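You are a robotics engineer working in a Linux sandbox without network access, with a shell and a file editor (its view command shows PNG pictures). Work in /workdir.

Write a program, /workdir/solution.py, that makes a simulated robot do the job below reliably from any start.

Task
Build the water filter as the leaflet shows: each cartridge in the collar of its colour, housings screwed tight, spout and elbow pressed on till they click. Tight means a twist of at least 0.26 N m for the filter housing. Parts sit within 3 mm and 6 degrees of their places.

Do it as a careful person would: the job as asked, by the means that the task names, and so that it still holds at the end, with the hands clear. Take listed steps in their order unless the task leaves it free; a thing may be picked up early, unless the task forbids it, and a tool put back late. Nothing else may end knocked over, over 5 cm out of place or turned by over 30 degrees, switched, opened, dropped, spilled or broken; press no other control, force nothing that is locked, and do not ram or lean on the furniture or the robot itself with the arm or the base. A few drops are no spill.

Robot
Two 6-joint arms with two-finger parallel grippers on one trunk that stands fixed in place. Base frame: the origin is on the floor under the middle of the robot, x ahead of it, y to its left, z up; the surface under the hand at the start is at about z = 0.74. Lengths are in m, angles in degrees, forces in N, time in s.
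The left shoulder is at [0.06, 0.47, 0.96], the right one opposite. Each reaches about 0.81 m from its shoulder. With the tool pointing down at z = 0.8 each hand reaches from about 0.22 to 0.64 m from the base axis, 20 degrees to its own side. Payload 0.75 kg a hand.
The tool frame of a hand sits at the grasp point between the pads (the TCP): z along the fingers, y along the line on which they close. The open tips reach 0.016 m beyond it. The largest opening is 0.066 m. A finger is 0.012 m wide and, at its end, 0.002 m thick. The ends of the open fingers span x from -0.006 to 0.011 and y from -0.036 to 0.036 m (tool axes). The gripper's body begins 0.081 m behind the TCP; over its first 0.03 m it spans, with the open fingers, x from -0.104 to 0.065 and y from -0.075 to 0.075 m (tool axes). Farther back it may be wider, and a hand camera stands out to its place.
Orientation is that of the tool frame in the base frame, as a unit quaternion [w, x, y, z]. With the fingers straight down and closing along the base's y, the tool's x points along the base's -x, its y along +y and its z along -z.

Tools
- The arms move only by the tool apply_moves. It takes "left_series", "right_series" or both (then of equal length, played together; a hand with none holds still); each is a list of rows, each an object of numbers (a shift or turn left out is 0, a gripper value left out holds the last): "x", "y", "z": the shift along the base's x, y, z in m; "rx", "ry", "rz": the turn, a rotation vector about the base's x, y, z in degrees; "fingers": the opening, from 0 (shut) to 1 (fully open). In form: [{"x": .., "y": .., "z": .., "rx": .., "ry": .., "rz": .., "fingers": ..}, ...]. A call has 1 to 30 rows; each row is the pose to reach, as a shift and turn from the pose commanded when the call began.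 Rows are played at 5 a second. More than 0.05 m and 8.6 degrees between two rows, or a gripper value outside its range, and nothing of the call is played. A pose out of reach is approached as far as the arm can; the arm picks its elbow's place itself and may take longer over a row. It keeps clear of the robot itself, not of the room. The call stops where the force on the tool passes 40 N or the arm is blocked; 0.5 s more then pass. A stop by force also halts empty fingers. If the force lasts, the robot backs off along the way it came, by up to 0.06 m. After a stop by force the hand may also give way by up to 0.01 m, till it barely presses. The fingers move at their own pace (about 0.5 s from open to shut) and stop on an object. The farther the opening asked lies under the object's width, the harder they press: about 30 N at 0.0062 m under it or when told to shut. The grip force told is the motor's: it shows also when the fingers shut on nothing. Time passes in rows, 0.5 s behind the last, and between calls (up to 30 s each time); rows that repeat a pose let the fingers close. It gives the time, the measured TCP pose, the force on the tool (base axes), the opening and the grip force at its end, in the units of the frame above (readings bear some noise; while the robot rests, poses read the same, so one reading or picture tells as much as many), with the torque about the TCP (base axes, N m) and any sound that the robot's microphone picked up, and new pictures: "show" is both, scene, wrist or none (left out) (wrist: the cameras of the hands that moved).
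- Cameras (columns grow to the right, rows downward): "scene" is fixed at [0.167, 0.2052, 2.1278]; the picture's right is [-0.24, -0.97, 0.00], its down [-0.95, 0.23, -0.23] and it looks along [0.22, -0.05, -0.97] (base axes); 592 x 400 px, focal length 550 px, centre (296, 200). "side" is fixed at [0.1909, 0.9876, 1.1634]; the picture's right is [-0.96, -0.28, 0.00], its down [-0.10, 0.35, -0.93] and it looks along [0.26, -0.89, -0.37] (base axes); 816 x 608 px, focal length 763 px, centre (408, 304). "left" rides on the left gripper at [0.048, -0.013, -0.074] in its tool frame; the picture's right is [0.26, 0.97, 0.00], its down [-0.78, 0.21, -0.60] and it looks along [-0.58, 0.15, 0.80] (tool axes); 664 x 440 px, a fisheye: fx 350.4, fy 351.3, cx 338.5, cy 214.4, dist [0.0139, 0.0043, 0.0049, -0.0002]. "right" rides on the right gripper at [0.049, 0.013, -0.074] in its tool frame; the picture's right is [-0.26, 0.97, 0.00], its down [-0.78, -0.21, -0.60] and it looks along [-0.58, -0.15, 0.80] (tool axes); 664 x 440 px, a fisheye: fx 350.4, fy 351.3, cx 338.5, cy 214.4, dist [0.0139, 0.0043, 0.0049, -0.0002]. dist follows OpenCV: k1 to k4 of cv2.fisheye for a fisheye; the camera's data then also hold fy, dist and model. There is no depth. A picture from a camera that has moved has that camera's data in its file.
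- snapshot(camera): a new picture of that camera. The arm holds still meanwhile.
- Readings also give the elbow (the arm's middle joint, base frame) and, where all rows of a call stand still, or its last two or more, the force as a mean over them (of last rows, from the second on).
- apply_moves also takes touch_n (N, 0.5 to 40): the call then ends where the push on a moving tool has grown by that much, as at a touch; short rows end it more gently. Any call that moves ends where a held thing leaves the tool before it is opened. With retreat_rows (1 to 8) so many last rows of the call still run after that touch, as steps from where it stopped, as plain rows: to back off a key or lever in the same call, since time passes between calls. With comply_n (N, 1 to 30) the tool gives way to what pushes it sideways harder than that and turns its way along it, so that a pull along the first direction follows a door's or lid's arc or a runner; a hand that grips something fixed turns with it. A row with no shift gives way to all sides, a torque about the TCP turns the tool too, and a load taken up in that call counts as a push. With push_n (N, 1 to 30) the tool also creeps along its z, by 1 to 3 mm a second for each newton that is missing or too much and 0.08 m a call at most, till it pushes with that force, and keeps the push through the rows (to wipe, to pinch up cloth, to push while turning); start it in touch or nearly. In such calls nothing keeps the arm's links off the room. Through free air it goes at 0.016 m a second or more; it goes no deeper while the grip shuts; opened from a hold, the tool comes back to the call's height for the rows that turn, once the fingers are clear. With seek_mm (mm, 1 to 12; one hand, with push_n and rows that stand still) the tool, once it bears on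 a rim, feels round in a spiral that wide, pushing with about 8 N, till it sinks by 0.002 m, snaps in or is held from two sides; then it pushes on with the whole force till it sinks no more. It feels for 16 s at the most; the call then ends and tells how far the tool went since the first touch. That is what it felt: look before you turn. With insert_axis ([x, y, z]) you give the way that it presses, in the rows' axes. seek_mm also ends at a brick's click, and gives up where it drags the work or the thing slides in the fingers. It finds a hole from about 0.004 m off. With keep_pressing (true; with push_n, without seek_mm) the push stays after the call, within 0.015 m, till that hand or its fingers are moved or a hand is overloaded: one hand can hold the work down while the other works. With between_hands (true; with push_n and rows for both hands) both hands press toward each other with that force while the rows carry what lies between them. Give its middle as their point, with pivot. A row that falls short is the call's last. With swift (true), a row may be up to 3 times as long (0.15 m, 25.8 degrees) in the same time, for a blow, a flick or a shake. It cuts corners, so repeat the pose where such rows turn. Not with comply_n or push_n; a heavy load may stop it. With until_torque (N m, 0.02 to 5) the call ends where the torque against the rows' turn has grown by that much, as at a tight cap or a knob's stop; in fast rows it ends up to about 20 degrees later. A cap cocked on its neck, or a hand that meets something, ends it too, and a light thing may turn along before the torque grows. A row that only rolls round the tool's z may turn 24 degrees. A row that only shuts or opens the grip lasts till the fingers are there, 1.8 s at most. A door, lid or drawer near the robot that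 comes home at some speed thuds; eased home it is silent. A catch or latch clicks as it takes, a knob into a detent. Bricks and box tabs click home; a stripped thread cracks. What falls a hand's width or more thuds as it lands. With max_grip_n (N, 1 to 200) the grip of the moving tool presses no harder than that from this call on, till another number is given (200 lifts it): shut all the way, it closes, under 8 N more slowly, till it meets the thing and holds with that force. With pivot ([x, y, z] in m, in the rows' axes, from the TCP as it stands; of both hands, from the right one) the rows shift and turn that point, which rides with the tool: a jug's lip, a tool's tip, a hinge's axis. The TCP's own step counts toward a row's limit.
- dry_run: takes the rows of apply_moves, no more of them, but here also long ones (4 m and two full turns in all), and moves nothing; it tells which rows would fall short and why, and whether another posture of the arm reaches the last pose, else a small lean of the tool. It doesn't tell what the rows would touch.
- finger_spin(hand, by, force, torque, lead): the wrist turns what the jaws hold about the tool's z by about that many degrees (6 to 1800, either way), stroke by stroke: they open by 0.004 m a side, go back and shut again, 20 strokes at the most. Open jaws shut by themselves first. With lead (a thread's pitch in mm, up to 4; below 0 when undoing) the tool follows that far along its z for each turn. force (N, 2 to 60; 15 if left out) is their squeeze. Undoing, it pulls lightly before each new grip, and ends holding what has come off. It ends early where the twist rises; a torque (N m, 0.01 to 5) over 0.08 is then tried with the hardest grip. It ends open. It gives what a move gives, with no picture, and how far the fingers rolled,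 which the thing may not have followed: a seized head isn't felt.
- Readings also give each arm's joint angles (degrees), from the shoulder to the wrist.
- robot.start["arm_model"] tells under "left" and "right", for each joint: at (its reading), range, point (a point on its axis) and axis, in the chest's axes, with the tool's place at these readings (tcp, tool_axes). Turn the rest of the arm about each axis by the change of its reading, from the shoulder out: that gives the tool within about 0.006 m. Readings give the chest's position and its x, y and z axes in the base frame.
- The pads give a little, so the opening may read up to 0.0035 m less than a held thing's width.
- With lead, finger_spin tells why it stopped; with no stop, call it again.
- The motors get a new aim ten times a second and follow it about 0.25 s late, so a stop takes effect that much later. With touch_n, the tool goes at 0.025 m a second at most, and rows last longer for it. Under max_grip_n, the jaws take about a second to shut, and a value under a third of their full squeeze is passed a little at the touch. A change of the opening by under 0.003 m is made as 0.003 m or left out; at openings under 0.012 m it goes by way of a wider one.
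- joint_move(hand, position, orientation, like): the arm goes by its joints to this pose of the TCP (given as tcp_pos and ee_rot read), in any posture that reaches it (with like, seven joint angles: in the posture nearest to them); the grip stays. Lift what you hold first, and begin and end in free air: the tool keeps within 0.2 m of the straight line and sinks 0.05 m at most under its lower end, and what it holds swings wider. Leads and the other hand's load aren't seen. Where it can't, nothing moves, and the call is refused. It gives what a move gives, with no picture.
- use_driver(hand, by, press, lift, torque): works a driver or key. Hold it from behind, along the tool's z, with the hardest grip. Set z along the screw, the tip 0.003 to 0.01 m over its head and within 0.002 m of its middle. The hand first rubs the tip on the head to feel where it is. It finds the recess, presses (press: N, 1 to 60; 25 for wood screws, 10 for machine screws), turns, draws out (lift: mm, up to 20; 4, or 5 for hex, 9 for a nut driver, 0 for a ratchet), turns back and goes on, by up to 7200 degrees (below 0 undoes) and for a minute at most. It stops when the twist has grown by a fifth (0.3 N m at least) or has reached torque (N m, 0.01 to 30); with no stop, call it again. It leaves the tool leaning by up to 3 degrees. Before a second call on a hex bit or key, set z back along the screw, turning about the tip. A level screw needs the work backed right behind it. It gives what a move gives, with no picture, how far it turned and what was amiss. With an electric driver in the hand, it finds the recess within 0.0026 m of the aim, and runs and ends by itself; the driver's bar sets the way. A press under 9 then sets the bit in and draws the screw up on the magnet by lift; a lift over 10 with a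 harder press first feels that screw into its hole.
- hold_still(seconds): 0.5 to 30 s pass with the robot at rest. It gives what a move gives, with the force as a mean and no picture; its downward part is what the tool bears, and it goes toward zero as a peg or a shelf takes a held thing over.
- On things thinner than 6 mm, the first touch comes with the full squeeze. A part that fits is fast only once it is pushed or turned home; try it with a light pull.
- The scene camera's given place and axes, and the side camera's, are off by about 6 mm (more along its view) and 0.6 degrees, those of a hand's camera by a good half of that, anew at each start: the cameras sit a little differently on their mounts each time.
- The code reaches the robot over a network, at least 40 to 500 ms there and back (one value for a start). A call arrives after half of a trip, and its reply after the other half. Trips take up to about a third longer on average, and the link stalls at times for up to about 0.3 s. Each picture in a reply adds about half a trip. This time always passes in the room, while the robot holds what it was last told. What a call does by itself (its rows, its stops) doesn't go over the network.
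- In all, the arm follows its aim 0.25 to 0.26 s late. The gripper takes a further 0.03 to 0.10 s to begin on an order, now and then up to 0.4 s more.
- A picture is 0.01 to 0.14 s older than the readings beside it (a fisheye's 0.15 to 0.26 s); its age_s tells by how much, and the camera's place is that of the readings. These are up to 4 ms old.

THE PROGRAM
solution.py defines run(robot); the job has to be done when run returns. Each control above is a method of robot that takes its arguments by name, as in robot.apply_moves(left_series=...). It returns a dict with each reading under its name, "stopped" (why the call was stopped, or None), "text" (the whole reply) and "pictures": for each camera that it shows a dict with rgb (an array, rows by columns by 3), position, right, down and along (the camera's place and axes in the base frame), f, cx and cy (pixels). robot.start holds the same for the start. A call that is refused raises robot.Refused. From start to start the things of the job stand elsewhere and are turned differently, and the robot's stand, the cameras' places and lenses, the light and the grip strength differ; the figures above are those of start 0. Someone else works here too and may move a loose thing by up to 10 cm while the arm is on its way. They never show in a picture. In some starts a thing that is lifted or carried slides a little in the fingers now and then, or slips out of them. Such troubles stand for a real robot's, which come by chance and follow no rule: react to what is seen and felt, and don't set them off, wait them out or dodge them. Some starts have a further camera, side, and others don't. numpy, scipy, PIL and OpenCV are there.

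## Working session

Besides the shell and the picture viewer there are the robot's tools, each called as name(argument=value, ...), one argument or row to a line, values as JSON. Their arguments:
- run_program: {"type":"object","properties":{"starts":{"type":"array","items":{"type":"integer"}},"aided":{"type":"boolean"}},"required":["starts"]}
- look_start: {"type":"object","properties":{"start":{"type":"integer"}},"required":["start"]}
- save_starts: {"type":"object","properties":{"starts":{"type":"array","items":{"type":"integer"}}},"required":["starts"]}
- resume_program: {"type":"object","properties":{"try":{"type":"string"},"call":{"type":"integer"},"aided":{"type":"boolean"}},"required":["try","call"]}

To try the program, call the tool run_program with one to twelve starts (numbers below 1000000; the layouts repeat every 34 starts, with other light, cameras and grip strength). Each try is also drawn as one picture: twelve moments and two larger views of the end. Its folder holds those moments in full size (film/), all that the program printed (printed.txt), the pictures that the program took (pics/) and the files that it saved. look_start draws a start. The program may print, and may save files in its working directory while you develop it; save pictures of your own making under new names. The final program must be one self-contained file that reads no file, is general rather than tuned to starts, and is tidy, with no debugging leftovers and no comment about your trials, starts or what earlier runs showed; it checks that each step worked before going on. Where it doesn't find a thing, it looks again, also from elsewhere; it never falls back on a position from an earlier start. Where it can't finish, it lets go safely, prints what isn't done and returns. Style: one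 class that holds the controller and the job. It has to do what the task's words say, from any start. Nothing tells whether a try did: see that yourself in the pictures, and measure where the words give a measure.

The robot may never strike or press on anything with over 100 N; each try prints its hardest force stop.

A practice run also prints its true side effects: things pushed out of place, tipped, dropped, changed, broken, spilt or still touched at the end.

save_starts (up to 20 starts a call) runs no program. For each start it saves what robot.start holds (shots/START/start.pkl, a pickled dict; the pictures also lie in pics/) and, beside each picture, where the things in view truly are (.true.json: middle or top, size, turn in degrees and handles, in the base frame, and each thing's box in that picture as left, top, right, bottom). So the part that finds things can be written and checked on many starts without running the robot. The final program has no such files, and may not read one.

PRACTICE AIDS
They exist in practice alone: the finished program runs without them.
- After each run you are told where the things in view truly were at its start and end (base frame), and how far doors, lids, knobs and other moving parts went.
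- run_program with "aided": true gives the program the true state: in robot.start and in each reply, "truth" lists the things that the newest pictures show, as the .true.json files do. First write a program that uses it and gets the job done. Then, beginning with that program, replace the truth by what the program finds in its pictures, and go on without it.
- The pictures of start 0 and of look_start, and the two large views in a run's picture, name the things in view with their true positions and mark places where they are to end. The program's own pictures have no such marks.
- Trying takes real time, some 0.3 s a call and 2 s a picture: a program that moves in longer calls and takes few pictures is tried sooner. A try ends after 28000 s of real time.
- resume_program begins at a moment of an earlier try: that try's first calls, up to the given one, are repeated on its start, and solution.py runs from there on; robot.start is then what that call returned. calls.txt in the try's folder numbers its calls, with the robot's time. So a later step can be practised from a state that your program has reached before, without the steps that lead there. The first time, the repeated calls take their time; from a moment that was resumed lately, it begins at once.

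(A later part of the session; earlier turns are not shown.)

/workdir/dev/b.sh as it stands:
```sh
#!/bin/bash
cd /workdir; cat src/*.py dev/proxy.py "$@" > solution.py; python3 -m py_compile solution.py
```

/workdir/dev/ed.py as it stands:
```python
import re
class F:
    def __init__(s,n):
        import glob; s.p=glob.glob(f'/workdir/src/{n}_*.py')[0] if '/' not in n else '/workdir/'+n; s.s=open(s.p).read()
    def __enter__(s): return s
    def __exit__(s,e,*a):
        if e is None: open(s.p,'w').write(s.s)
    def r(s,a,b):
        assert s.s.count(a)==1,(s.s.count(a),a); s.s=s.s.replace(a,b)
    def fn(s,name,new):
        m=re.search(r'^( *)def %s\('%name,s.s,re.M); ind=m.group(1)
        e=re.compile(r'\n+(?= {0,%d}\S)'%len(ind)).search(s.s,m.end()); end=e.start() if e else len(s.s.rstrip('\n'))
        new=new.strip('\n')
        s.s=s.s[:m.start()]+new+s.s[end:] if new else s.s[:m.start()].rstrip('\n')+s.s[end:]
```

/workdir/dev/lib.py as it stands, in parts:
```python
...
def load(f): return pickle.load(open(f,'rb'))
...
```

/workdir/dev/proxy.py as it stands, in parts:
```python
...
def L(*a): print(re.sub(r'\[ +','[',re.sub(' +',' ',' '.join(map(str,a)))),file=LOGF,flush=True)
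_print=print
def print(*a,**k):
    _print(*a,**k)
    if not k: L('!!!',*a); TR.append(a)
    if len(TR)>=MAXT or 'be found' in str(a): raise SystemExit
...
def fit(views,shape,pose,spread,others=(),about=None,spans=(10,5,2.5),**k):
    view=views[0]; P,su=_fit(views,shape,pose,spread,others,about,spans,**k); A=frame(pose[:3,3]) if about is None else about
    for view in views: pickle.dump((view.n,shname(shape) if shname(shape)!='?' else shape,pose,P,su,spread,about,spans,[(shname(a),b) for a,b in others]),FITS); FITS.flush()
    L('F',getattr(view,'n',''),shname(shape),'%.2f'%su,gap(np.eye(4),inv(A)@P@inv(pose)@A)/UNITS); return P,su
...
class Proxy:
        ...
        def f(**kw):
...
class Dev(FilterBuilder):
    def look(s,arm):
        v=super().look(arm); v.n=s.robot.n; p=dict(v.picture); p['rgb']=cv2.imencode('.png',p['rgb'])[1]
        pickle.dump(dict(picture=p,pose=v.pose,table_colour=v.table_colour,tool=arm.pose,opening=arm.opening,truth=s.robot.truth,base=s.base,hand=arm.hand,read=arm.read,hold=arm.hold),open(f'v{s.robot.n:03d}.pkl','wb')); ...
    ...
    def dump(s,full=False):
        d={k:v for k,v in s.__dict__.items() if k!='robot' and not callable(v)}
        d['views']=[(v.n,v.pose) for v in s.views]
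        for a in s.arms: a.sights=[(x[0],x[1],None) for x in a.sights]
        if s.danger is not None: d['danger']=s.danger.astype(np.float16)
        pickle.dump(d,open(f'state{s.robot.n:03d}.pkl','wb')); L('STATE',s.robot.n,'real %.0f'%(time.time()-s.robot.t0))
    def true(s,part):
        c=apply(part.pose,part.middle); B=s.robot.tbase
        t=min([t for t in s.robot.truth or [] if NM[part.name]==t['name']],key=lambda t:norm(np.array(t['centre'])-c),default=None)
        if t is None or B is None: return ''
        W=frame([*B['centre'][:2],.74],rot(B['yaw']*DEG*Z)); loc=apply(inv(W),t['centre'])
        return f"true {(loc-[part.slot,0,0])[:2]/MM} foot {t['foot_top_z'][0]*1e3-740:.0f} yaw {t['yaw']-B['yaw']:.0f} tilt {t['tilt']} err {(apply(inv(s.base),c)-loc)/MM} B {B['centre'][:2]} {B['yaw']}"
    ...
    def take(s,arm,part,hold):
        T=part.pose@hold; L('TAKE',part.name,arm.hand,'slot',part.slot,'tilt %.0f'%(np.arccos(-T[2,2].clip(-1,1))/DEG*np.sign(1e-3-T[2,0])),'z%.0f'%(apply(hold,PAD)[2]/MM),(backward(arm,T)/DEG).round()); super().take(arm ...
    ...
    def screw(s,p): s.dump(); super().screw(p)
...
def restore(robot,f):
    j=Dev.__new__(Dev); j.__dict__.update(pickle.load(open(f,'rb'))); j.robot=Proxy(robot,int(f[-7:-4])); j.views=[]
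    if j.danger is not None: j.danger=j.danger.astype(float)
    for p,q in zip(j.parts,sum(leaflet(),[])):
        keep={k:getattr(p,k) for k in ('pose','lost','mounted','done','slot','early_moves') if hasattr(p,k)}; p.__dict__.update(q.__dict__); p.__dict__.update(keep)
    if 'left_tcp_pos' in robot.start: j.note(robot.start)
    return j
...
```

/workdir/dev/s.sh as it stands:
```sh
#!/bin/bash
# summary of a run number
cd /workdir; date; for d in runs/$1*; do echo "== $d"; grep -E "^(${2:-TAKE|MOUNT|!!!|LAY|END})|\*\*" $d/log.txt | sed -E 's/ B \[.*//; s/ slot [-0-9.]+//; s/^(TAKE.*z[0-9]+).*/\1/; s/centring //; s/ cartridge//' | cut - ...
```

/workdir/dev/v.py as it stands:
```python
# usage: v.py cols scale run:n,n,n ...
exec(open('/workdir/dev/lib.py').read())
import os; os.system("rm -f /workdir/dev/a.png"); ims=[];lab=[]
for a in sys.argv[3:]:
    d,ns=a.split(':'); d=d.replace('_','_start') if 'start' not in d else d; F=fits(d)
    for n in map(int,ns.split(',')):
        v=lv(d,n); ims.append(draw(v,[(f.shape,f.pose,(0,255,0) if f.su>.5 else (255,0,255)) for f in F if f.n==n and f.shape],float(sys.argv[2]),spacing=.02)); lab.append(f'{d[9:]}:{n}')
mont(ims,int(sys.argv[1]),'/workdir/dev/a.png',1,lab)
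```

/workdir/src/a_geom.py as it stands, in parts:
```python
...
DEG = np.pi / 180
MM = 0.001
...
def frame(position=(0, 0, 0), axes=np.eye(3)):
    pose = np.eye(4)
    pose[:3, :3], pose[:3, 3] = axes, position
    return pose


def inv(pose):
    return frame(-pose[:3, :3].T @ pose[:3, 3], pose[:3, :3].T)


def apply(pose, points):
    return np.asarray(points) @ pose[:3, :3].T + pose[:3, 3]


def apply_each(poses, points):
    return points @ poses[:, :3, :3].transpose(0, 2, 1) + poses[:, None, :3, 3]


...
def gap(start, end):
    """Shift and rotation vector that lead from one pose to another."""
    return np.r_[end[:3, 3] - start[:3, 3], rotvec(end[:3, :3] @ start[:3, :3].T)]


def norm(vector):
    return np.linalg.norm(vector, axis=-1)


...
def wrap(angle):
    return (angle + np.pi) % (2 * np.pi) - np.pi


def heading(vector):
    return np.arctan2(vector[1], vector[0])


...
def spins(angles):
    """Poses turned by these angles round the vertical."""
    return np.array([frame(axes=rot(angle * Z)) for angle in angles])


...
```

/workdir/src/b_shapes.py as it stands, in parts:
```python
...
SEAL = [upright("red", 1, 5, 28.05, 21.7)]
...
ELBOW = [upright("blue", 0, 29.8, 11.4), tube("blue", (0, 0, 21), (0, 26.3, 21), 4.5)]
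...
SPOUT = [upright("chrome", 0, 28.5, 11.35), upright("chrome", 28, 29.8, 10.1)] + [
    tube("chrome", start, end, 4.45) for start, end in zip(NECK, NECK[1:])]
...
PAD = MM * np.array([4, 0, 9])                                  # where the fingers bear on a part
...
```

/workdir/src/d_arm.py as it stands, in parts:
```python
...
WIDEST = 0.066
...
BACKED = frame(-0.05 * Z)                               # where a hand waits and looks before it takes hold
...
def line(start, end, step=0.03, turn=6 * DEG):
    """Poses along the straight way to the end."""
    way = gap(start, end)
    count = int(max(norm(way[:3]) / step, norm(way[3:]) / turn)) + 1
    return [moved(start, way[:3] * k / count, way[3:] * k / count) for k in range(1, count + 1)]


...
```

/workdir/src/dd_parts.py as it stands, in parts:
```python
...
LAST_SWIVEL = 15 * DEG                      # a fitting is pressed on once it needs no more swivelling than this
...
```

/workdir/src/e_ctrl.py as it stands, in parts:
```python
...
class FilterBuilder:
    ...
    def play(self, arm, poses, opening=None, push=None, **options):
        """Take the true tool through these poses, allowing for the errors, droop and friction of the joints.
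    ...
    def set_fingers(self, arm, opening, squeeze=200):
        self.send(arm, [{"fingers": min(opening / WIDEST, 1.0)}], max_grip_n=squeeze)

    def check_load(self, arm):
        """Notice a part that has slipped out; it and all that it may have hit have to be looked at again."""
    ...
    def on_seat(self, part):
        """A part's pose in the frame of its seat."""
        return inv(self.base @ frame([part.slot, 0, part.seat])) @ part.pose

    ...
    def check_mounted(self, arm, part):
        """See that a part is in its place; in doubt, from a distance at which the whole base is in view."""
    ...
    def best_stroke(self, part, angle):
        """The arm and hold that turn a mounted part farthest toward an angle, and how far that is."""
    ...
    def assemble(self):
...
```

```bash
cd /workdir/dev && python3 - <<'E'
from ed import F
with F('e') as f:
    f.r("best, part.lost = 0.6 if part.shape is SPOUT else 0.45, True","best, part.lost = 0.45 if part.shape is SEAL or part.shape is ELBOW else 0.62, True")
    f.fn('let_go','''
    def let_go(self, arm, watch=False):
        """Open the fingers and back away; if told to watch, first shake off a part that clings to one of them."""
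        part, pose, width = arm.load, arm.pose, arm.opening
        part.pose, arm.load = pose @ inv(arm.hold), None
        self.set_fingers(arm, WIDEST if watch else part.opening)
        room = (arm.opening - width) / 2
        for _ in range(4 * watch):
            seen, support = fit([self.look(arm)], part.shape, part.pose, [2] * 6, spans=(16, 8, 4, 2.5))
            if support > 0.6 and abs(gap(pose, seen @ arm.hold)[:3] @ pose[:3, 1]) < room / 2:
                break
            self.play(arm, [pose @ frame(side * 0.6 * room * Y) for side in (1, 1, 1, 0, -1, -1, -1, 0)])
        self.play(arm, line(pose, pose @ BACKED, 0.015))
''')
    f.r("return self.let_go(arm, sway=part.release == part.seat)","return self.let_go(arm, watch=part.release == part.seat)")
    f.r('''        self.let_go(arm)
        part.pose, part.early_moves, part.lost = pose, 0, part.shape is SPOUT''','''        self.let_go(arm, watch=not part.fitting and part.shape is not SEAL)
        part.pose, part.early_moves, part.lost = pose, 0, part.shape is SPOUT''')
    f.r("        self.clicked, arm = False, self.active\n","        arm = self.active\n")
    f.r('''        part, side = arm.load, arm is self.arms[1]
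        goal = None
''','''        part, side = arm.load, arm is self.arms[1]
        goal, self.clicked = None, False
''')
with F('dev/proxy.py') as f:
    f.r("s.n+=1; t=time.time()","\n            if s.n>=MAXN: raise SystemExit\n            s.n+=1; t=time.time()".lstrip())
    f.r("TR=[]; MAXT=8","TR=[]; MAXT=8; MAXN=850")
    f.r("    def screw(s,p)","    def let_go(s,arm,**k): p=arm.load; n=s.robot.n; super().let_go(arm,**k); L('LETGO',p.name,s.robot.n-n)\n    def screw(s,p)")
E
grep STATE ../runs/042_start13/log.txt | awk '$2>480{printf "%s(%s) ",$2,$4}'; awk '/^c\[596\]/,/^c\[613\]/' ../runs/042_start13/log.txt | grep -v "^F" | cut -c1-140;  awk '/^c\[620\]/,/^c\[632\]/' ../runs/042_start13/log.txt | grep -v "^F" | cut -c1-140
```

```text
507(1770) 522(1842) 551(1967) 708(2362) 708(2362) 958(3111) 958(3111) 1173(3803) 1173(3803) 1391(4510) 1391(4510) 1606(5202) 1606(5202) 1823(5820) c[596] r 3 t1308 0.9s [444.7 -33.3 901.8] F [-8. -11. -1.] Mz 0.1 w33.8/0
c[597] r 1 t1310 0.8s [445.3 -32.2 901.7] F [-3. -5. 0.] Mz 0.0 w33.8/0
c[598] r 1 t1310 0.8s [445.1 -32.1 900.3] F [-10. -14. -1.] Mz 0.05 w33.8/0
c[599] r 1 t1312 1.0s [446.3 -30.4 900.6] F [2. 3. 2.] Mz 0.03 w33.8/0
c[600] r 3 t1313 1.4s [445.5 -31.5 902.3] F [-1. -1. 0.] Mz 0.07 w33.8/0
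go 9 [0.3 0.2 -1. 0. 0. 0.1]
c[601] r 1 200 t1314 2.7s [445.6 -32.1 902.1] F [3. 3. 2.] Mz 0.0 w8.5/25
TOOK w8.5 true [-3. -29.] foot 28 yaw -7 tilt 3 err [3.8 -0.1 -0.3] B [0.453, 0.109] -90.0
c[602] r 4 t1316 4.8s [452.3 -30. 906.2] F [-13. -16. -3.] Mz 0.06 w8.5/25
c[603] r 2 t1317 4.1s [453.6 -29.9 901.4] F [4. 6. 7.] Mz 0.09 w8.5/25
c[604] r 2 t1319 3.7s [451.2 -31.7 901.5] F [-9. -12. -3.] Mz 0.09 w8.5/25
c[605] r 2 t1320 4.2s [452. -31.9 901.3] F [-5. -6. 2.] Mz 0.08 w8.5/26
c[606] r 2 t1321 3.4s [453. -30.3 898.4] F [2. 4. 15.] Mz 0.05 w8.5/25
c[607] r 2 t1323 4.7s [451.8 -32. 898. ] F [8. 11. 13.] Mz -0.15 w8.5/25
c[608] r 2 t1324 4.5s [451.5 -30.4 885.2] F [-1. -1. 13.] Mz -0.06 w8.6/25 ** heard: snap
c[609] r 2 t1325 3.4s [451.4 -30.4 885.4] F [-8. -9. 1.] Mz -0.07 w8.5/25
c[610] r 1 200 t1327 2.5s [449.4 -33.2 880.9] F [-8. -9. 1.] Mz -0.08 w33.5/0
c[611] r 5 t1328 1.4s [442.4 -25.9 939.6] F [-14. -16. -3.] Mz -0.11 w33.5/0
c[612] r 15 t1332 3.1s [414.3 -24.4 989.5] F [11. 14. 2.] Mz 0.1 w65.5/0
c[613] snap right 1.9s
c[620] r 1 t1346 1.1s [452.1 -30.6 899. ] F [-4. -5. 1.] Mz 0.1 w33.5/0
c[621] r 3 t1347 1.5s [453.1 -29.6 900.2] F [4. 5. 3.] Mz 0.09 w33.5/0
c[622] r 1 t1348 0.8s [452.6 -29.3 899.7] F [-0. 0. 1.] Mz 0.03 w33.5/0
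c[623] r 1 t1349 1.2s [452.6 -29.3 899.5] F [-1. -0. 1.] Mz 0.02 w33.5/0
c[624] r 1 t1350 1.4s [452.5 -29.4 899.3] F [2. 4. 2.] Mz 0.01 w33.5/0
c[625] r 3 t1352 1.5s [451.7 -30.1 900.6] F [2. 3. 3.] Mz 0.07 w33.5/0
go 9 [-0.2 -0.8 -0.7 -0.2 -0.1 0.1]
c[626] r 1 200 t1353 2.7s [451.5 -30.5 900.5] F [-1. 1. 3.] Mz -0.04 w8.5/24
TOOK w8.5 true [-3. -25.] foot 30 yaw -6 tilt 0 err [-0. -0.3 -1. ] B [0.453, 0.109] -90.0
c[627] r 3 t1354 4.6s [451.5 -30.6 900.7] F [8. 11. -4.] Mz -0.1 w8.5/25
c[628] r 2 t1356 4.5s [451.5 -30.5 900.6] F [11. 16. 0.] Mz -0.17 w8.5/25
c[629] r 2 t1357 4.2s [451.4 -30.7 900.6] F [-5. -5. -5.] Mz 0.01 w8.5/25
c[630] r 1 200 t1358 2.7s [450.7 -31.2 900.6] F [0. 1. -0.] Mz -0.07 w34.5/0
c[631] r 5 t1360 1.7s [442.2 -31.9 953.9] F [-1. -1. -5.] Mz -0.1 w34.5/0
c[632] r 17 t1365 3.2s [415.2 -24.2 995.2] F [10. 14. 3.] Mz 0.12 w66.0/0
```

```bash
cd /workdir/dev && python3 - <<'E'
from ed import F
with F('e') as f:
    f.r('''        if abs(angle) < LAST_SWIVEL:        # a fitting is pressed on by a hold on its axis, the lower the better
            costs += abs(apply_each(grips, PAD[None])) @ [1000, 1000, 25]
''','''        pads = abs(apply_each(grips, PAD[None]))
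        if part.fitting and self.clicked:   # once home it swivels stiffly, and a thin riser would slip
            costs += 30 * (pads[..., 1] < 0.02) * (pads[..., 2] > 0.03)
        elif abs(angle) < LAST_SWIVEL:      # it is pressed on by a hold on its axis, the lower the better
            costs += pads @ [1000, 1000, 25]
''')
    f.fn('press','''
    def bearing(self, part):
        """How far a fitting is turned from the way it should point, counted round the side clear of the housings."""
        return wrap(heading(self.on_seat(part)[:3, 0]) - np.pi / 2) + np.pi / 2

    def swivel(self, arm, start, end):
        """Turn the held fitting on its stub; gives the tool's pose for pressing it on there."""
        angles = np.linspace(start, end, int(abs(end - start) / (7 * DEG)) + 2)
        poses = self.base @ frame([arm.load.slot, 0, arm.load.release]) @ spins(angles) @ arm.hold
        self.play(arm, list(frame(0.002 * Z) @ poses), push=0)
        self.check_load(arm)
        return poses[-1]

    def align(self, arm, pose):
        """Watch the held fitting and swivel it on until it points the right way, since it may roll in the fingers."""
        part = arm.load
        for _ in range(3):
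            view, held = self.look(arm), arm.pose @ inv(arm.hold)
            seen, support = fit([view], part.shape, held, [1, 1, 1, 1, 1, 6], about=frame(apply(arm.pose, PAD)),
                                spans=(16, 8, 4, 2.5))
            if support < 0.6:
                break
            part.pose = held @ spins([gap(held, seen)[5]])[0]
            arm.hold = inv(part.pose) @ arm.pose
            if abs(self.bearing(part)) < 2 * DEG:
                break
            pose = self.swivel(arm, self.bearing(part), 0)
        return pose

    def press(self, part):
        """Swivel a fitting on its stub until it is seen to point the right way, then press it on until it clicks."""
        arm = self.active
        for count in range(9):
            yaw, share = self.bearing(part), 0
            if self.clicked and abs(yaw) < (3.5 + 0.25 * count) * DEG:
                return
            if not arm.load:
                arm, hold, share = self.best_stroke(part, -yaw)
                self.take(arm, part, hold)
            pose = self.swivel(arm, yaw, yaw * (1 - share))
            if share == 1 and abs(yaw) < LAST_SWIVEL:
                pose = self.align(arm, pose)
                for force in range(4, 33, 4) if norm(apply(hold, PAD)[:2]) < MM else ():
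                    if not self.clicked:
                        self.play(arm, [pose], push=force)
                self.play(arm, [arm.pose], push=3)
            self.let_go(arm)
            self.check_mounted(arm, part)
        raise RuntimeError(f"the {part.name} doesn't click home")
''')
with F('dev/proxy.py') as f:
    f.r("    def screw(s,p)","    def bearing(s,p): b=super().bearing(p); L('YAW',p.name,'%.1f'%(b/DEG),s.clicked,s.true(p)); return b\n    def screw(s,p)")
E
cat > x8.py <<'E'
def run(robot):
    j=restore(robot,'/workdir/runs/042_start13/state551.pkl'); j.clicked=False
    global MAXN; MAXN=800
    sp,el=j.steps[-1]
    try:
        j.press(sp); sp.done=True; j.assemble()
    except SystemExit: pass
    except Exception:
        import traceback; L('!!! CRASH',traceback.format_exc()[-900:])
    j.dump()
E
cd ..; dev/b.sh dev/x8.py
```

```text
(no output)
```

resume_program(
  try="042_start13",
  call=551,
  aided=true,
)

```text
start 13: the program ran to its end; ended at 1546 s after 154 calls; force stops 0; side effects: none; picture: runs/045_start13/film.png
truly, at the start (base frame, m): filter base middle [0.453, 0.11, 0.763], turned -90.0 degrees; housing seal middle [0.47, 0.438, 0.743], turned 9.0 degrees; sediment cartridge middle [0.584, 0.248, 0.795], turned 44.0 degrees; centring ring middle [0.331, 0.047, 0.746], turned 82.0 degrees; housing seal middle [0.304, 0.267, 0.743], turned -2.0 degrees; carbon cartridge middle [0.309, 0.363, 0.795], turned -90.0 degrees; centring ring middle [0.322, -0.057, 0.746], turned -17.0 degrees; housing seal middle [0.349, 0.159, 0.743], turned 155.0 degrees; resin cartridge middle [0.505, 0.346, 0.795], turned -79.0 degrees; centring ring middle [0.305, -0.162, 0.746], turned -28.0 degrees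; filter housing middle [0.581, 0.149, 0.798], turned 154.0 degrees; filter housing middle [0.574, -0.001, 0.798], turned -109.0 degrees; filter housing middle [0.476, -0.212, 0.798], turned -36.0 degrees; inlet elbow middle [0.629, 0.426, 0.755], turned -85.0 degrees; swivel spout middle [0.612, -0.153, 0.749], turned -178.0 degrees; spout holder middle [0.448, -0.118, 0.751], turned -90.0 degrees
truly, at the end (base frame, m): filter base middle [0.453, 0.109, 0.763], turned -90.0 degrees; housing seal middle [0.453, 0.028, 0.769], turned -36.0 degrees; sediment cartridge middle [0.454, 0.191, 0.821], turned 119.0 degrees; centring ring middle [0.454, 0.027, 0.872], turned 131.0 degrees; housing seal middle [0.454, 0.192, 0.769], turned -64.0 degrees; carbon cartridge middle [0.454, 0.11, 0.821], turned -29.0 degrees; centring ring middle [0.454, 0.109, 0.872], turned 79.0 degrees; housing seal middle [0.454, 0.111, 0.769], turned 112.0 degrees; resin cartridge middle [0.453, 0.027, 0.821], turned -49.0 degrees; centring ring middle [0.454, 0.191, 0.872], turned 108.0 degrees; filter housing middle [0.453, 0.109, 0.83], turned -170.0 degrees; filter housing middle [0.454, 0.191, 0.83], turned -163.0 degrees; filter housing middle [0.453, 0.027, 0.83], turned 100.0 degrees; inlet elbow middle [0.461, 0.252, 0.785], turned -89.0 degrees; swivel spout middle [0.428, -0.033, 0.848], turned -92.0 degrees; tall thumb nut middle [0.328, 0.483, 0.775], turned -90.0 degrees
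```

```bash
cd /workdir && dev/s.sh 045 'TAKE|YAW|!!!|LAY|END|STATE' 140 | uniq
```

```text
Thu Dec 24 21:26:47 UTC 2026
== runs/045_start13
STATE 551 real 1
YAW spout 210.3 False 
YAW spout 210.9 False true [-17. 24.] foot 28 yaw 215 tilt 3 err [2.8 -2.6 0.8]
TAKE spout right tilt 24 z153
YAW spout 95.5 False true [29. 3.] foot 28 yaw 98 tilt 3 err [-4.8 -1.3 0.1]
TAKE spout right tilt 14 z153
YAW spout 2.2 False true [1. -29.] foot 28 yaw 0 tilt 3 err [-0.2 -0.4 0.2]
TAKE spout right tilt 15 z122
YAW spout -4.1 False true [-3. -25.] foot 32 yaw -5 tilt 0 err [0.7 -0.5 0.7]
YAW spout -1.0 False true [-1. -24.] foot 31 yaw 0 tilt 0 err [-0.2 -1.2 -0.5]
c[598] r 2 t1312 3.6s [452.6 -31.1 899.5] F [7. 10. 17.] Mz -0.08 w8.5/25 ** heard: snap
YAW spout 0.4 True true [-1. -25.] foot 30 yaw -2 tilt 0 err [0.2 -0.5 -0.2]
STATE 603 real 188
TAKE elbow left tilt -35 z20
c[623] l 3 6 4 [0, 0, -1] t1392 41.2s [458.4 260.5 799. ] F [-3. -0. 1.] Mz 0.03 w22.0/25 ** the left tool went since the first touch: [-0.0
STATE 624 real 308
YAW elbow 211.4 False true [4. -6.] foot 31 yaw 211 tilt 1 err [-0.5 -0.1 0.7]
YAW elbow 213.6 False true [4. -6.] foot 31 yaw 211 tilt 0 err [-0.2 -0.4 -1.3]
TAKE elbow left tilt 43 z20
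YAW elbow 171.2 False true [-2. -6.] foot 31 yaw 168 tilt 0 err [0.7 -1.7 -1.4]
TAKE elbow left tilt 21 z20
YAW elbow 84.3 False true [-8. 1.] foot 31 yaw 84 tilt 0 err [0.8 -0.6 -1.2]
TAKE elbow left tilt 35 z20
YAW elbow 7.6 False true [-2. 8.] foot 31 yaw 9 tilt 0 err [0.9 -1.1 -1.3]
TAKE elbow left tilt 35 z20
c[680] l 2 t1506 4.5s [458.3 254.2 797.8] F [-9. 5. 23.] Mz -0.07 w22.1/24 ** heard: snap
YAW elbow 7.5 True true [-2. 8.] foot 30 yaw 9 tilt 0 err [0.8 -1. -0.3]
TAKE elbow left tilt 35 z20
c[692] l 4 t1528 7.4s [457.7 253.6 802.8] F [-12. 4. 3.] Mz 0.19 w22.1/25 ** heard: pop
YAW elbow 4.3 False true [-1. 8.] foot 33 yaw 5 tilt 0 err [-0.2 0.2 -1.5]
YAW elbow 0.4 False true [0. 8.] foot 33 yaw 1 tilt 0 err [-0.4 0.3 -1.7]
c[700] l 2 t1537 4.3s [457.7 253.5 799.9] F [-10. 6. 24.] Mz 0.03 w22.1/25 ** heard: snap
YAW elbow -0.9 True true [0. 8.] foot 30 yaw 1 tilt 0 err [-0.2 -0.9 -0.4]
STATE 705 real 600
```

```bash
cd /workdir && awk '/^c\[670\]/,/^c\[700\]/' runs/045_start13/log.txt | grep -E "^(F|S|TOOK|go)|snap" | cut -c1-130; cd dev; python3 v.py 2 0.8 045_13:$(grep snap ../runs/045_start13/log.txt | grep -v heard | awk -F'[][]' '$2>670 && $2<680 || $2==693 {printf "%s,",$2}' | sed 's/,$//')
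```

```text
go 2 [0.2 0.8 -0.4 -0.1 0. 0.4]
TOOK w22.1 true [-2. 8.] foot 31 yaw 17 tilt 1 err [0.9 -1.1 -1.3] B [0.453, 0.109] -90.0
c[675] snap left 3.1s
F 675 elbow 0.58 [-1.5 -0.2 2.5 -0.7 -1.1 8.5]
c[680] l 2 t1506 4.5s [458.3 254.2 797.8] F [-9. 5. 23.] Mz -0.07 w22.1/24 ** heard: snap
c[685] snap left 2.2s
F 685 ? 0.83 [-0.2 -0.4 0.9 -0.1 0. -0.1]
S 685 elbow 0.57 [454. 250.] 0.3s
F 685 elbow 0.97 [-0.3 0.1 -0.3 -0.5 -0.4 1.4]
c[687] snap left 2.1s
F 687 ? 0.91 [-0. 0.2 -0.9 -0.2 -0. 0.1]
go 2 [0.8 -0.1 0.2 0.1 -0.2 0.3]
TOOK w22.9 true [-2. 8.] foot 30 yaw 10 tilt 0 err [0.8 -1. -0.3] B [0.453, 0.109] -90.0
c[693] snap left 2.5s
F 693 elbow 0.65 [-1.3 -0.5 1. -0.4 -2.1 4.3]
c[695] snap left 2.3s
F 695 elbow 0.65 [-1.3 -0.4 1.1 -0.1 -1.8 0.1]
c[700] l 2 t1537 4.3s [457.7 253.5 799.9] F [-10. 6. 24.] Mz 0.03 w22.1/25 ** heard: snap
```

View /workdir/dev/a.png

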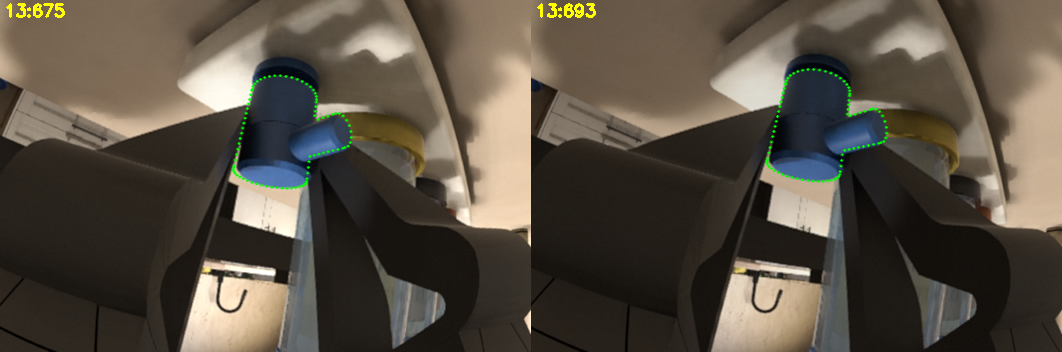

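```bash
cd /workdir/dev && python3 - <<'E'
from ed import F
with F('e') as f:
    f.r('''            if support < 0.6:
                break
            part.pose = held''','''            if support < 0.45:
                break
            part.pose = held''')
E
cd ..; dev/b.sh; cp -r src old/src_2128
```

```text
(no output)
```

run_program(
  starts=[16,17,18],
  aided=true,
)

```text
start 16: the program ran to its end; ended at 1262 s after 587 calls; force stops 0; side effects: none; picture: runs/046_start16/film.png
truly, at the start (base frame, m): filter base middle [0.37, 0.113, 0.763], turned -95.0 degrees; housing seal middle [0.259, 0.307, 0.743], turned -79.0 degrees; sediment cartridge middle [0.541, 0.423, 0.795], turned 177.0 degrees; centring ring middle [0.261, 0.091, 0.746], turned -18.0 degrees; housing seal middle [0.241, 0.175, 0.743], turned 155.0 degrees; carbon cartridge middle [0.574, 0.281, 0.795], turned 98.0 degrees; centring ring middle [0.254, -0.007, 0.746], turned 50.0 degrees; housing seal middle [0.262, 0.395, 0.743], turned 138.0 degrees; resin cartridge middle [0.371, 0.333, 0.795], turned 9.0 degrees; centring ring middle [0.257, -0.097, 0.746], turned -55.0 degrees; filter housing middle [0.535, 0.123, 0.798], turned 112.0 degrees; filter housing middle [0.564, -0.044, 0.798], turned -130.0 degrees; filter housing middle [0.589, -0.137, 0.798], turned -163.0 degrees; inlet elbow middle [0.504, 0.332, 0.755], turned -126.0 degrees; swivel spout middle [0.366, -0.198, 0.752], turned 90.0 degrees; spout holder middle [0.398, -0.118, 0.751], turned -90.0 degrees
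truly, at the end (base frame, m): filter base middle [0.37, 0.114, 0.763], turned -95.0 degrees; housing seal middle [0.369, 0.114, 0.769], turned -67.0 degrees; sediment cartridge middle [0.377, 0.195, 0.821], turned -128.0 degrees; centring ring middle [0.362, 0.033, 0.872], turned -68.0 degrees; housing seal middle [0.363, 0.032, 0.769], turned -164.0 degrees; carbon cartridge middle [0.369, 0.113, 0.821], turned 64.0 degrees; centring ring middle [0.377, 0.194, 0.872], turned 15.0 degrees; housing seal middle [0.377, 0.195, 0.769], turned 105.0 degrees; resin cartridge middle [0.362, 0.032, 0.821], turned 5.0 degrees; centring ring middle [0.369, 0.114, 0.872], turned -161.0 degrees; filter housing middle [0.377, 0.195, 0.83], turned 84.0 degrees; filter housing middle [0.37, 0.114, 0.83], turned -115.0 degrees; filter housing middle [0.362, 0.032, 0.83], turned -87.0 degrees; inlet elbow middle [0.39, 0.255, 0.785], turned -96.0 degrees; swivel spout middle [0.332, -0.026, 0.848], turned -96.0 degrees; tall thumb nut middle [0.278, 0.567, 0.775], turned -90.0 degrees
Trying again: the seal has shifted.
Trying again: the seal isn't where it was.
The water filter is built.

start 17: the program ran to its end; ended at 1192 s after 637 calls; force stops 0; side effects: none; picture: runs/046_start17/film.png
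truly, at the start (base frame, m): filter base middle [0.46, 0.199, 0.763], turned -91.0 degrees; housing seal middle [0.316, 0.383, 0.743], turned -14.0 degrees; sediment cartridge middle [0.457, 0.417, 0.795], turned 37.0 degrees; centring ring middle [0.399, -0.152, 0.746], turned -112.0 degrees; housing seal middle [0.335, 0.271, 0.743], turned -88.0 degrees; carbon cartridge middle [0.567, 0.158, 0.795], turned -130.0 degrees; centring ring middle [0.291, -0.141, 0.746], turned -98.0 degrees; housing seal middle [0.316, 0.174, 0.743], turned -149.0 degrees; resin cartridge middle [0.554, 0.478, 0.795], turned -55.0 degrees; centring ring middle [0.336, 0.073, 0.746], turned 62.0 degrees; filter housing middle [0.542, -0.148, 0.798], turned 121.0 degrees; filter housing middle [0.62, 0.061, 0.798], turned -177.0 degrees; filter housing middle [0.575, -0.034, 0.798], turned -109.0 degrees; inlet elbow middle [0.566, 0.28, 0.755], turned -124.0 degrees; swivel spout middle [0.386, -0.021, 0.753], turned -19.0 degrees; spout holder middle [0.419, -0.028, 0.751], turned -87.0 degrees
truly, at the end (base frame, m): filter base middle [0.461, 0.199, 0.763], turned -91.0 degrees; housing seal middle [0.461, 0.199, 0.769], turned -45.0 degrees; sediment cartridge middle [0.462, 0.281, 0.821], turned 81.0 degrees; centring ring middle [0.461, 0.199, 0.872], turned 68.0 degrees; housing seal middle [0.461, 0.281, 0.769], turned -69.0 degrees; carbon cartridge middle [0.461, 0.199, 0.821], turned -130.0 degrees; centring ring middle [0.459, 0.117, 0.872], turned -73.0 degrees; housing seal middle [0.458, 0.117, 0.769], turned -154.0 degrees; resin cartridge middle [0.459, 0.117, 0.821], turned 139.0 degrees; centring ring middle [0.462, 0.28, 0.872], turned 126.0 degrees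; filter housing middle [0.461, 0.199, 0.83], turned -145.0 degrees; filter housing middle [0.459, 0.117, 0.83], turned 121.0 degrees; filter housing middle [0.463, 0.281, 0.83], turned 17.0 degrees; inlet elbow middle [0.471, 0.342, 0.785], turned -90.0 degrees; swivel spout middle [0.432, 0.056, 0.848], turned -90.0 degrees; tall thumb nut middle [0.328, 0.617, 0.775], turned -90.0 degrees
Trying again: the centring ring isn't where it was.
Trying again: the centring ring has shifted.
The water filter is built.

start 18: the program ran to its end; ended at 1358 s after 744 calls; force stops 0; side effects: none; picture: runs/046_start18/film.png
truly, at the start (base frame, m): filter base middle [0.474, 0.055, 0.763], turned -86.0 degrees; housing seal middle [0.32, 0.32, 0.743], turned -46.0 degrees; sediment cartridge middle [0.617, 0.251, 0.795], turned 18.0 degrees; centring ring middle [0.343, 0.007, 0.746], turned -175.0 degrees; housing seal middle [0.421, 0.366, 0.743], turned -119.0 degrees; carbon cartridge middle [0.36, 0.196, 0.795], turned -105.0 degrees; centring ring middle [0.345, -0.091, 0.746], turned -92.0 degrees; housing seal middle [0.312, 0.107, 0.743], turned -103.0 degrees; resin cartridge middle [0.613, 0.361, 0.795], turned 46.0 degrees; centring ring middle [0.305, -0.224, 0.746], turned 15.0 degrees; filter housing middle [0.611, 0.175, 0.798], turned -10.0 degrees; filter housing middle [0.584, 0.075, 0.798], turned -20.0 degrees; filter housing middle [0.689, -0.142, 0.798], turned -146.0 degrees; inlet elbow middle [0.528, 0.291, 0.755], turned -126.0 degrees; swivel spout middle [0.476, -0.264, 0.749], turned 165.0 degrees; spout holder middle [0.448, -0.168, 0.751], turned -90.0 degrees
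truly, at the end (base frame, m): filter base middle [0.472, 0.053, 0.763], turned -86.0 degrees; housing seal middle [0.467, 0.136, 0.769], turned -15.0 degrees; sediment cartridge middle [0.467, 0.135, 0.821], turned -9.0 degrees; centring ring middle [0.467, 0.134, 0.872], turned 157.0 degrees; housing seal middle [0.478, -0.029, 0.769], turned 41.0 degrees; carbon cartridge middle [0.472, 0.053, 0.821], turned -117.0 degrees; centring ring middle [0.472, 0.053, 0.872], turned 34.0 degrees; housing seal middle [0.473, 0.054, 0.769], turned -98.0 degrees; resin cartridge middle [0.478, -0.029, 0.821], turned 17.0 degrees; centring ring middle [0.477, -0.029, 0.872], turned -19.0 degrees; filter housing middle [0.467, 0.135, 0.83], turned -60.0 degrees; filter housing middle [0.472, 0.053, 0.83], turned -39.0 degrees; filter housing middle [0.477, -0.028, 0.83], turned 150.0 degrees; inlet elbow middle [0.471, 0.196, 0.785], turned -87.0 degrees; swivel spout middle [0.456, -0.091, 0.848], turned -86.0 degrees; swivel lug middle [0.323, 0.651, 0.746], turned -90.0 degrees
Trying again: the seal has shifted.
Trying again: the seal isn't where it was.
The water filter is built.
```

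```bash
cd /workdir && ls runs/046_start16 | grep -v "^v[0-9]\|^state"; cat > dev/q.sh <<'E'
#!/bin/bash
cd /workdir; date; for d in runs/$1*; do echo "== $d $(grep ^END $d/log.txt)"
grep -B3 '^!!! [TSC][rtR]' $d/log.txt | grep -v "snap\|^--" | sed -E 's/ B \[.*//' | cut -c1-130
echo -n "letgo>3: "; grep ^LETGO $d/log.txt | awk '$NF>3{printf "%s:%s ",$2,$NF}'; echo
echo -n "tight: "; awk '/^c\[/{for(i=1;i<=NF;i++) if($i=="Mz"){a=b;b=c;c=d;d=e;e=$(i+1)}} /torque grew/{t=1} /^LETGO housing/{if(t) printf "(%s %s %s) ",a,b,c; t=0}' $d/log.txt; echo
echo -n "seek: "; awk '/^TAKE/{p=$2} /first touch/{printf "%s ",p}' $d/log.txt; echo -n " takes: "; awk '/^TAKE/{printf "%s",substr($2,1,2)" "}' $d/log.txt; echo
grep -E "^MOUNT seal" $d/log.txt | grep -v "tilt [0-3] " | sed -E 's/ B \[.*//'
done
E
chmod +x dev/q.sh; dev/q.sh 046
```

```text
calls.txt
film
film.png
fits.pkl
log.txt
pics
printed.txt
solution.py
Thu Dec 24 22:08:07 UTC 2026
== runs/046_start16 END real 2063
S 100 seal 0.17 [260. 388.] 0.0s
F 100 seal 0.99 [-2.5 -5.5 -1.1 -0. 0. 0.6]
!!! Trying again: the seal has shifted.
S 102 seal 0.16 [268. 378.] 0.0s
F 102 seal 0.08 [0.7 1.7 0.2 -0. 0. -0. ]
F 102 seal 0.08 [0.6 0.7 1.3 -4.4 0.4 -0. ]
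!!! Trying again: the seal isn't where it was.
letgo>3: 
tight: (0.12 -0.05 0.82) (0.13 -0.46 0.76) (-0.8 0.46 1.02) 
seek: spout elbow  takes: se se se se se ce or ye bl ce ce ce ho ho ho ho ho ho sp sp sp sp el el el 
MOUNT seal True [1.8 0.3 0.1 -3.3 -7.3 45.3] true [0.7 -0.1] foot 24 yaw 200 tilt 11 err [0.7 0.4 -4.9]
== runs/046_start17 END real 1960
S 166 ring 0.22 [334. 75.] 0.0s
F 166 ring 0.11 [1.6 -0.4 0.1 0. -0. 0. ]
F 166 ring 0.09 [0.2 -0.5 2.6 -6.2 0.6 0. ]
!!! Trying again: the centring ring isn't where it was.
S 189 ring 0.73 [293. -143.] 0.0s
F 189 ring 0.64 [0.1 1.8 -2.1 -0. 0.1 0. ]
F 189 ring 0.83 [1.4 -4.8 -4.2 10.2 2.2 0. ]
!!! Trying again: the centring ring has shifted.
letgo>3: 
tight: (0.18 -0.21 0.91) (0.2 -0.54 0.73) (0.18 -0.57 0.78) 
seek: spout elbow  takes: se se se ye bl or ce ce ce ce ce ce ho ho ho ho ho ho ho sp sp sp sp el el el 
== runs/046_start18 END real 2195
S 104 seal 1.00 [406. 358.] 0.04 [426. 382.] 0.0s
F 104 seal 0.88 [-0. -0.3 -0.3 0. -0. -0. ]
!!! Trying again: the seal has shifted.
F 106 seal 0.00 [0. 0. 0. 0. 0. 0.]
F 106 seal 0.00 [0. 0. 0. 0. 0. 0.]
F 106 seal 0.00 [0. 0. 0. 0. 0. 0.]
!!! Trying again: the seal isn't where it was.
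letgo>3: 
tight: (0.58 0.45 0.78) (0.68 0.6 0.51) (-0.55 0.6 0.76) 
seek: spout elbow  takes: se se se se se bl or ye ce ce ce ho ho ho ho ho ho sp sp sp sp sp el el el 
MOUNT seal True [6.2 3.9 3. 5.5 -1.2 -76.2] true [4.4 3. ] foot 25 yaw 129 tilt 19 err [1.6 0.7 -5. ]
MOUNT seal True [2.3 1.8 5.5 12.1 -3.9 -75.8] true [1.3 1.2] foot 26 yaw 129 tilt 13 err [0.5 0.2 -0.5]
```

```bash
cd /workdir/dev && python3 v.py 3 0.6 046_16:100,102 046_17:166 046_18:104,106 046_17:189; for r in 16 17 18; do grep -A12 -m2 '^!!!' ../runs/046_start$r/log.txt | grep -E "^(MOUNT|FOUND|TAKE|TOOK)" | sed -E 's/ B \[.*//' | cut -c1-140; done
```

```text
TAKE seal left slot -0.082 tilt 0 z7 [-27. 26. 43. -0. 21. -57.]
MOUNT seal False [-171.9 -132.3 -27.7 -0.1 -0. 125.4] true [-123.7 -127.4] foot 0 yaw 233 tilt 0 err [-48.2 -4.9 -1.7]
FOUND seal [257.6 332.8 739.9] [0. 0. 1.] true [-123.7 -127.4] foot 0 yaw 233 tilt 0 err [1.2 -0.8 -0.7]
TAKE seal left slot -0.082 tilt -12 z8 [-36. 32. 32. -7. 38. -15.]
MOUNT centring ring False [210.7 -120.3 -125.1 -0.1 -0. 0.4] true [156.5 -142.7] foot 0 yaw 164 tilt 0 err [54.2 22.5 0.9]
FOUND centring ring [314. 127. 740.7] [-0. 0. 1.] true [156.5 -142.7] foot 0 yaw 164 tilt 0 err [0.3 -0.2 1.4]
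TAKE centring ring left slot -0.082 tilt 0 z7 [-54. 46. -0. 0. 44. 6.]
TAKE centring ring left slot 0.082 tilt 28 z9 [-69. 72. -48. -4. 38. 10.]
TAKE seal left slot 0.082 tilt -12 z8 [-22. 44. 6. 2. 52. 6.]
MOUNT seal False [-385.7 -42.3 -29.7 -0.2 0. 55.5] true [-328.4 -98. ] foot 0 yaw -33 tilt 0 err [-57.2 55.8 -3.7]
FOUND seal [352.9 296.8 739.3] [0. -0. 1.] true [-328.4 -98. ] foot 0 yaw -33 tilt 0 err [-0.6 -2.2 -3. ]
TAKE seal left slot 0.082 tilt -24 z9 [-20. 46. 6. -24. 55. -38.]
```

View /workdir/dev/a.png

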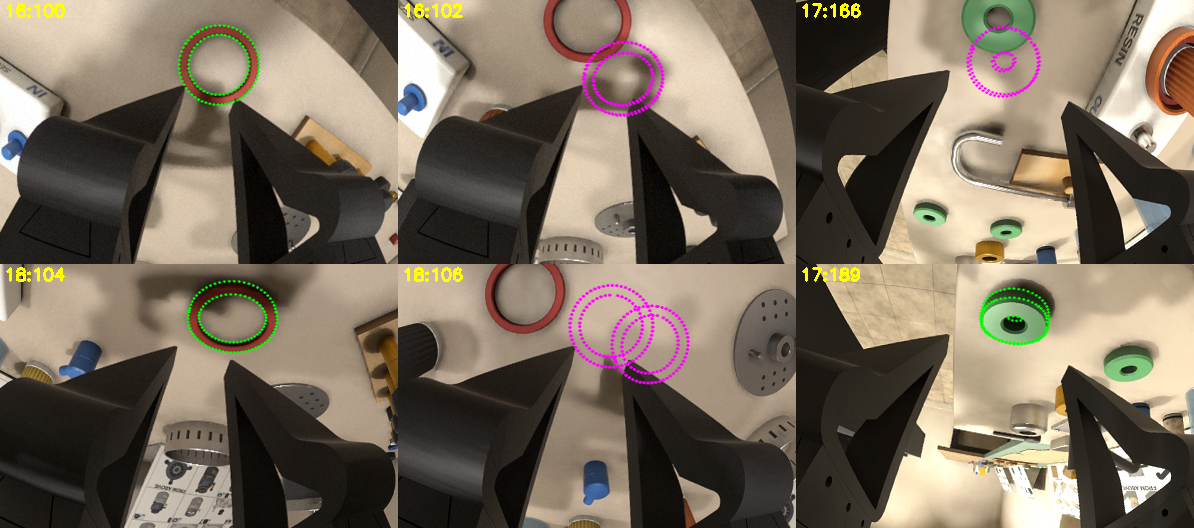

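```bash
cd /workdir/dev && python3 - <<'E'
from ed import F
with F('e') as f:
    f.r("entry[1] + 0.15 * (entry[0] is pose)","entry[1] + 0.25 * (entry[0] is pose)")
E
cd ..; dev/b.sh
```

```text
(no output)
```

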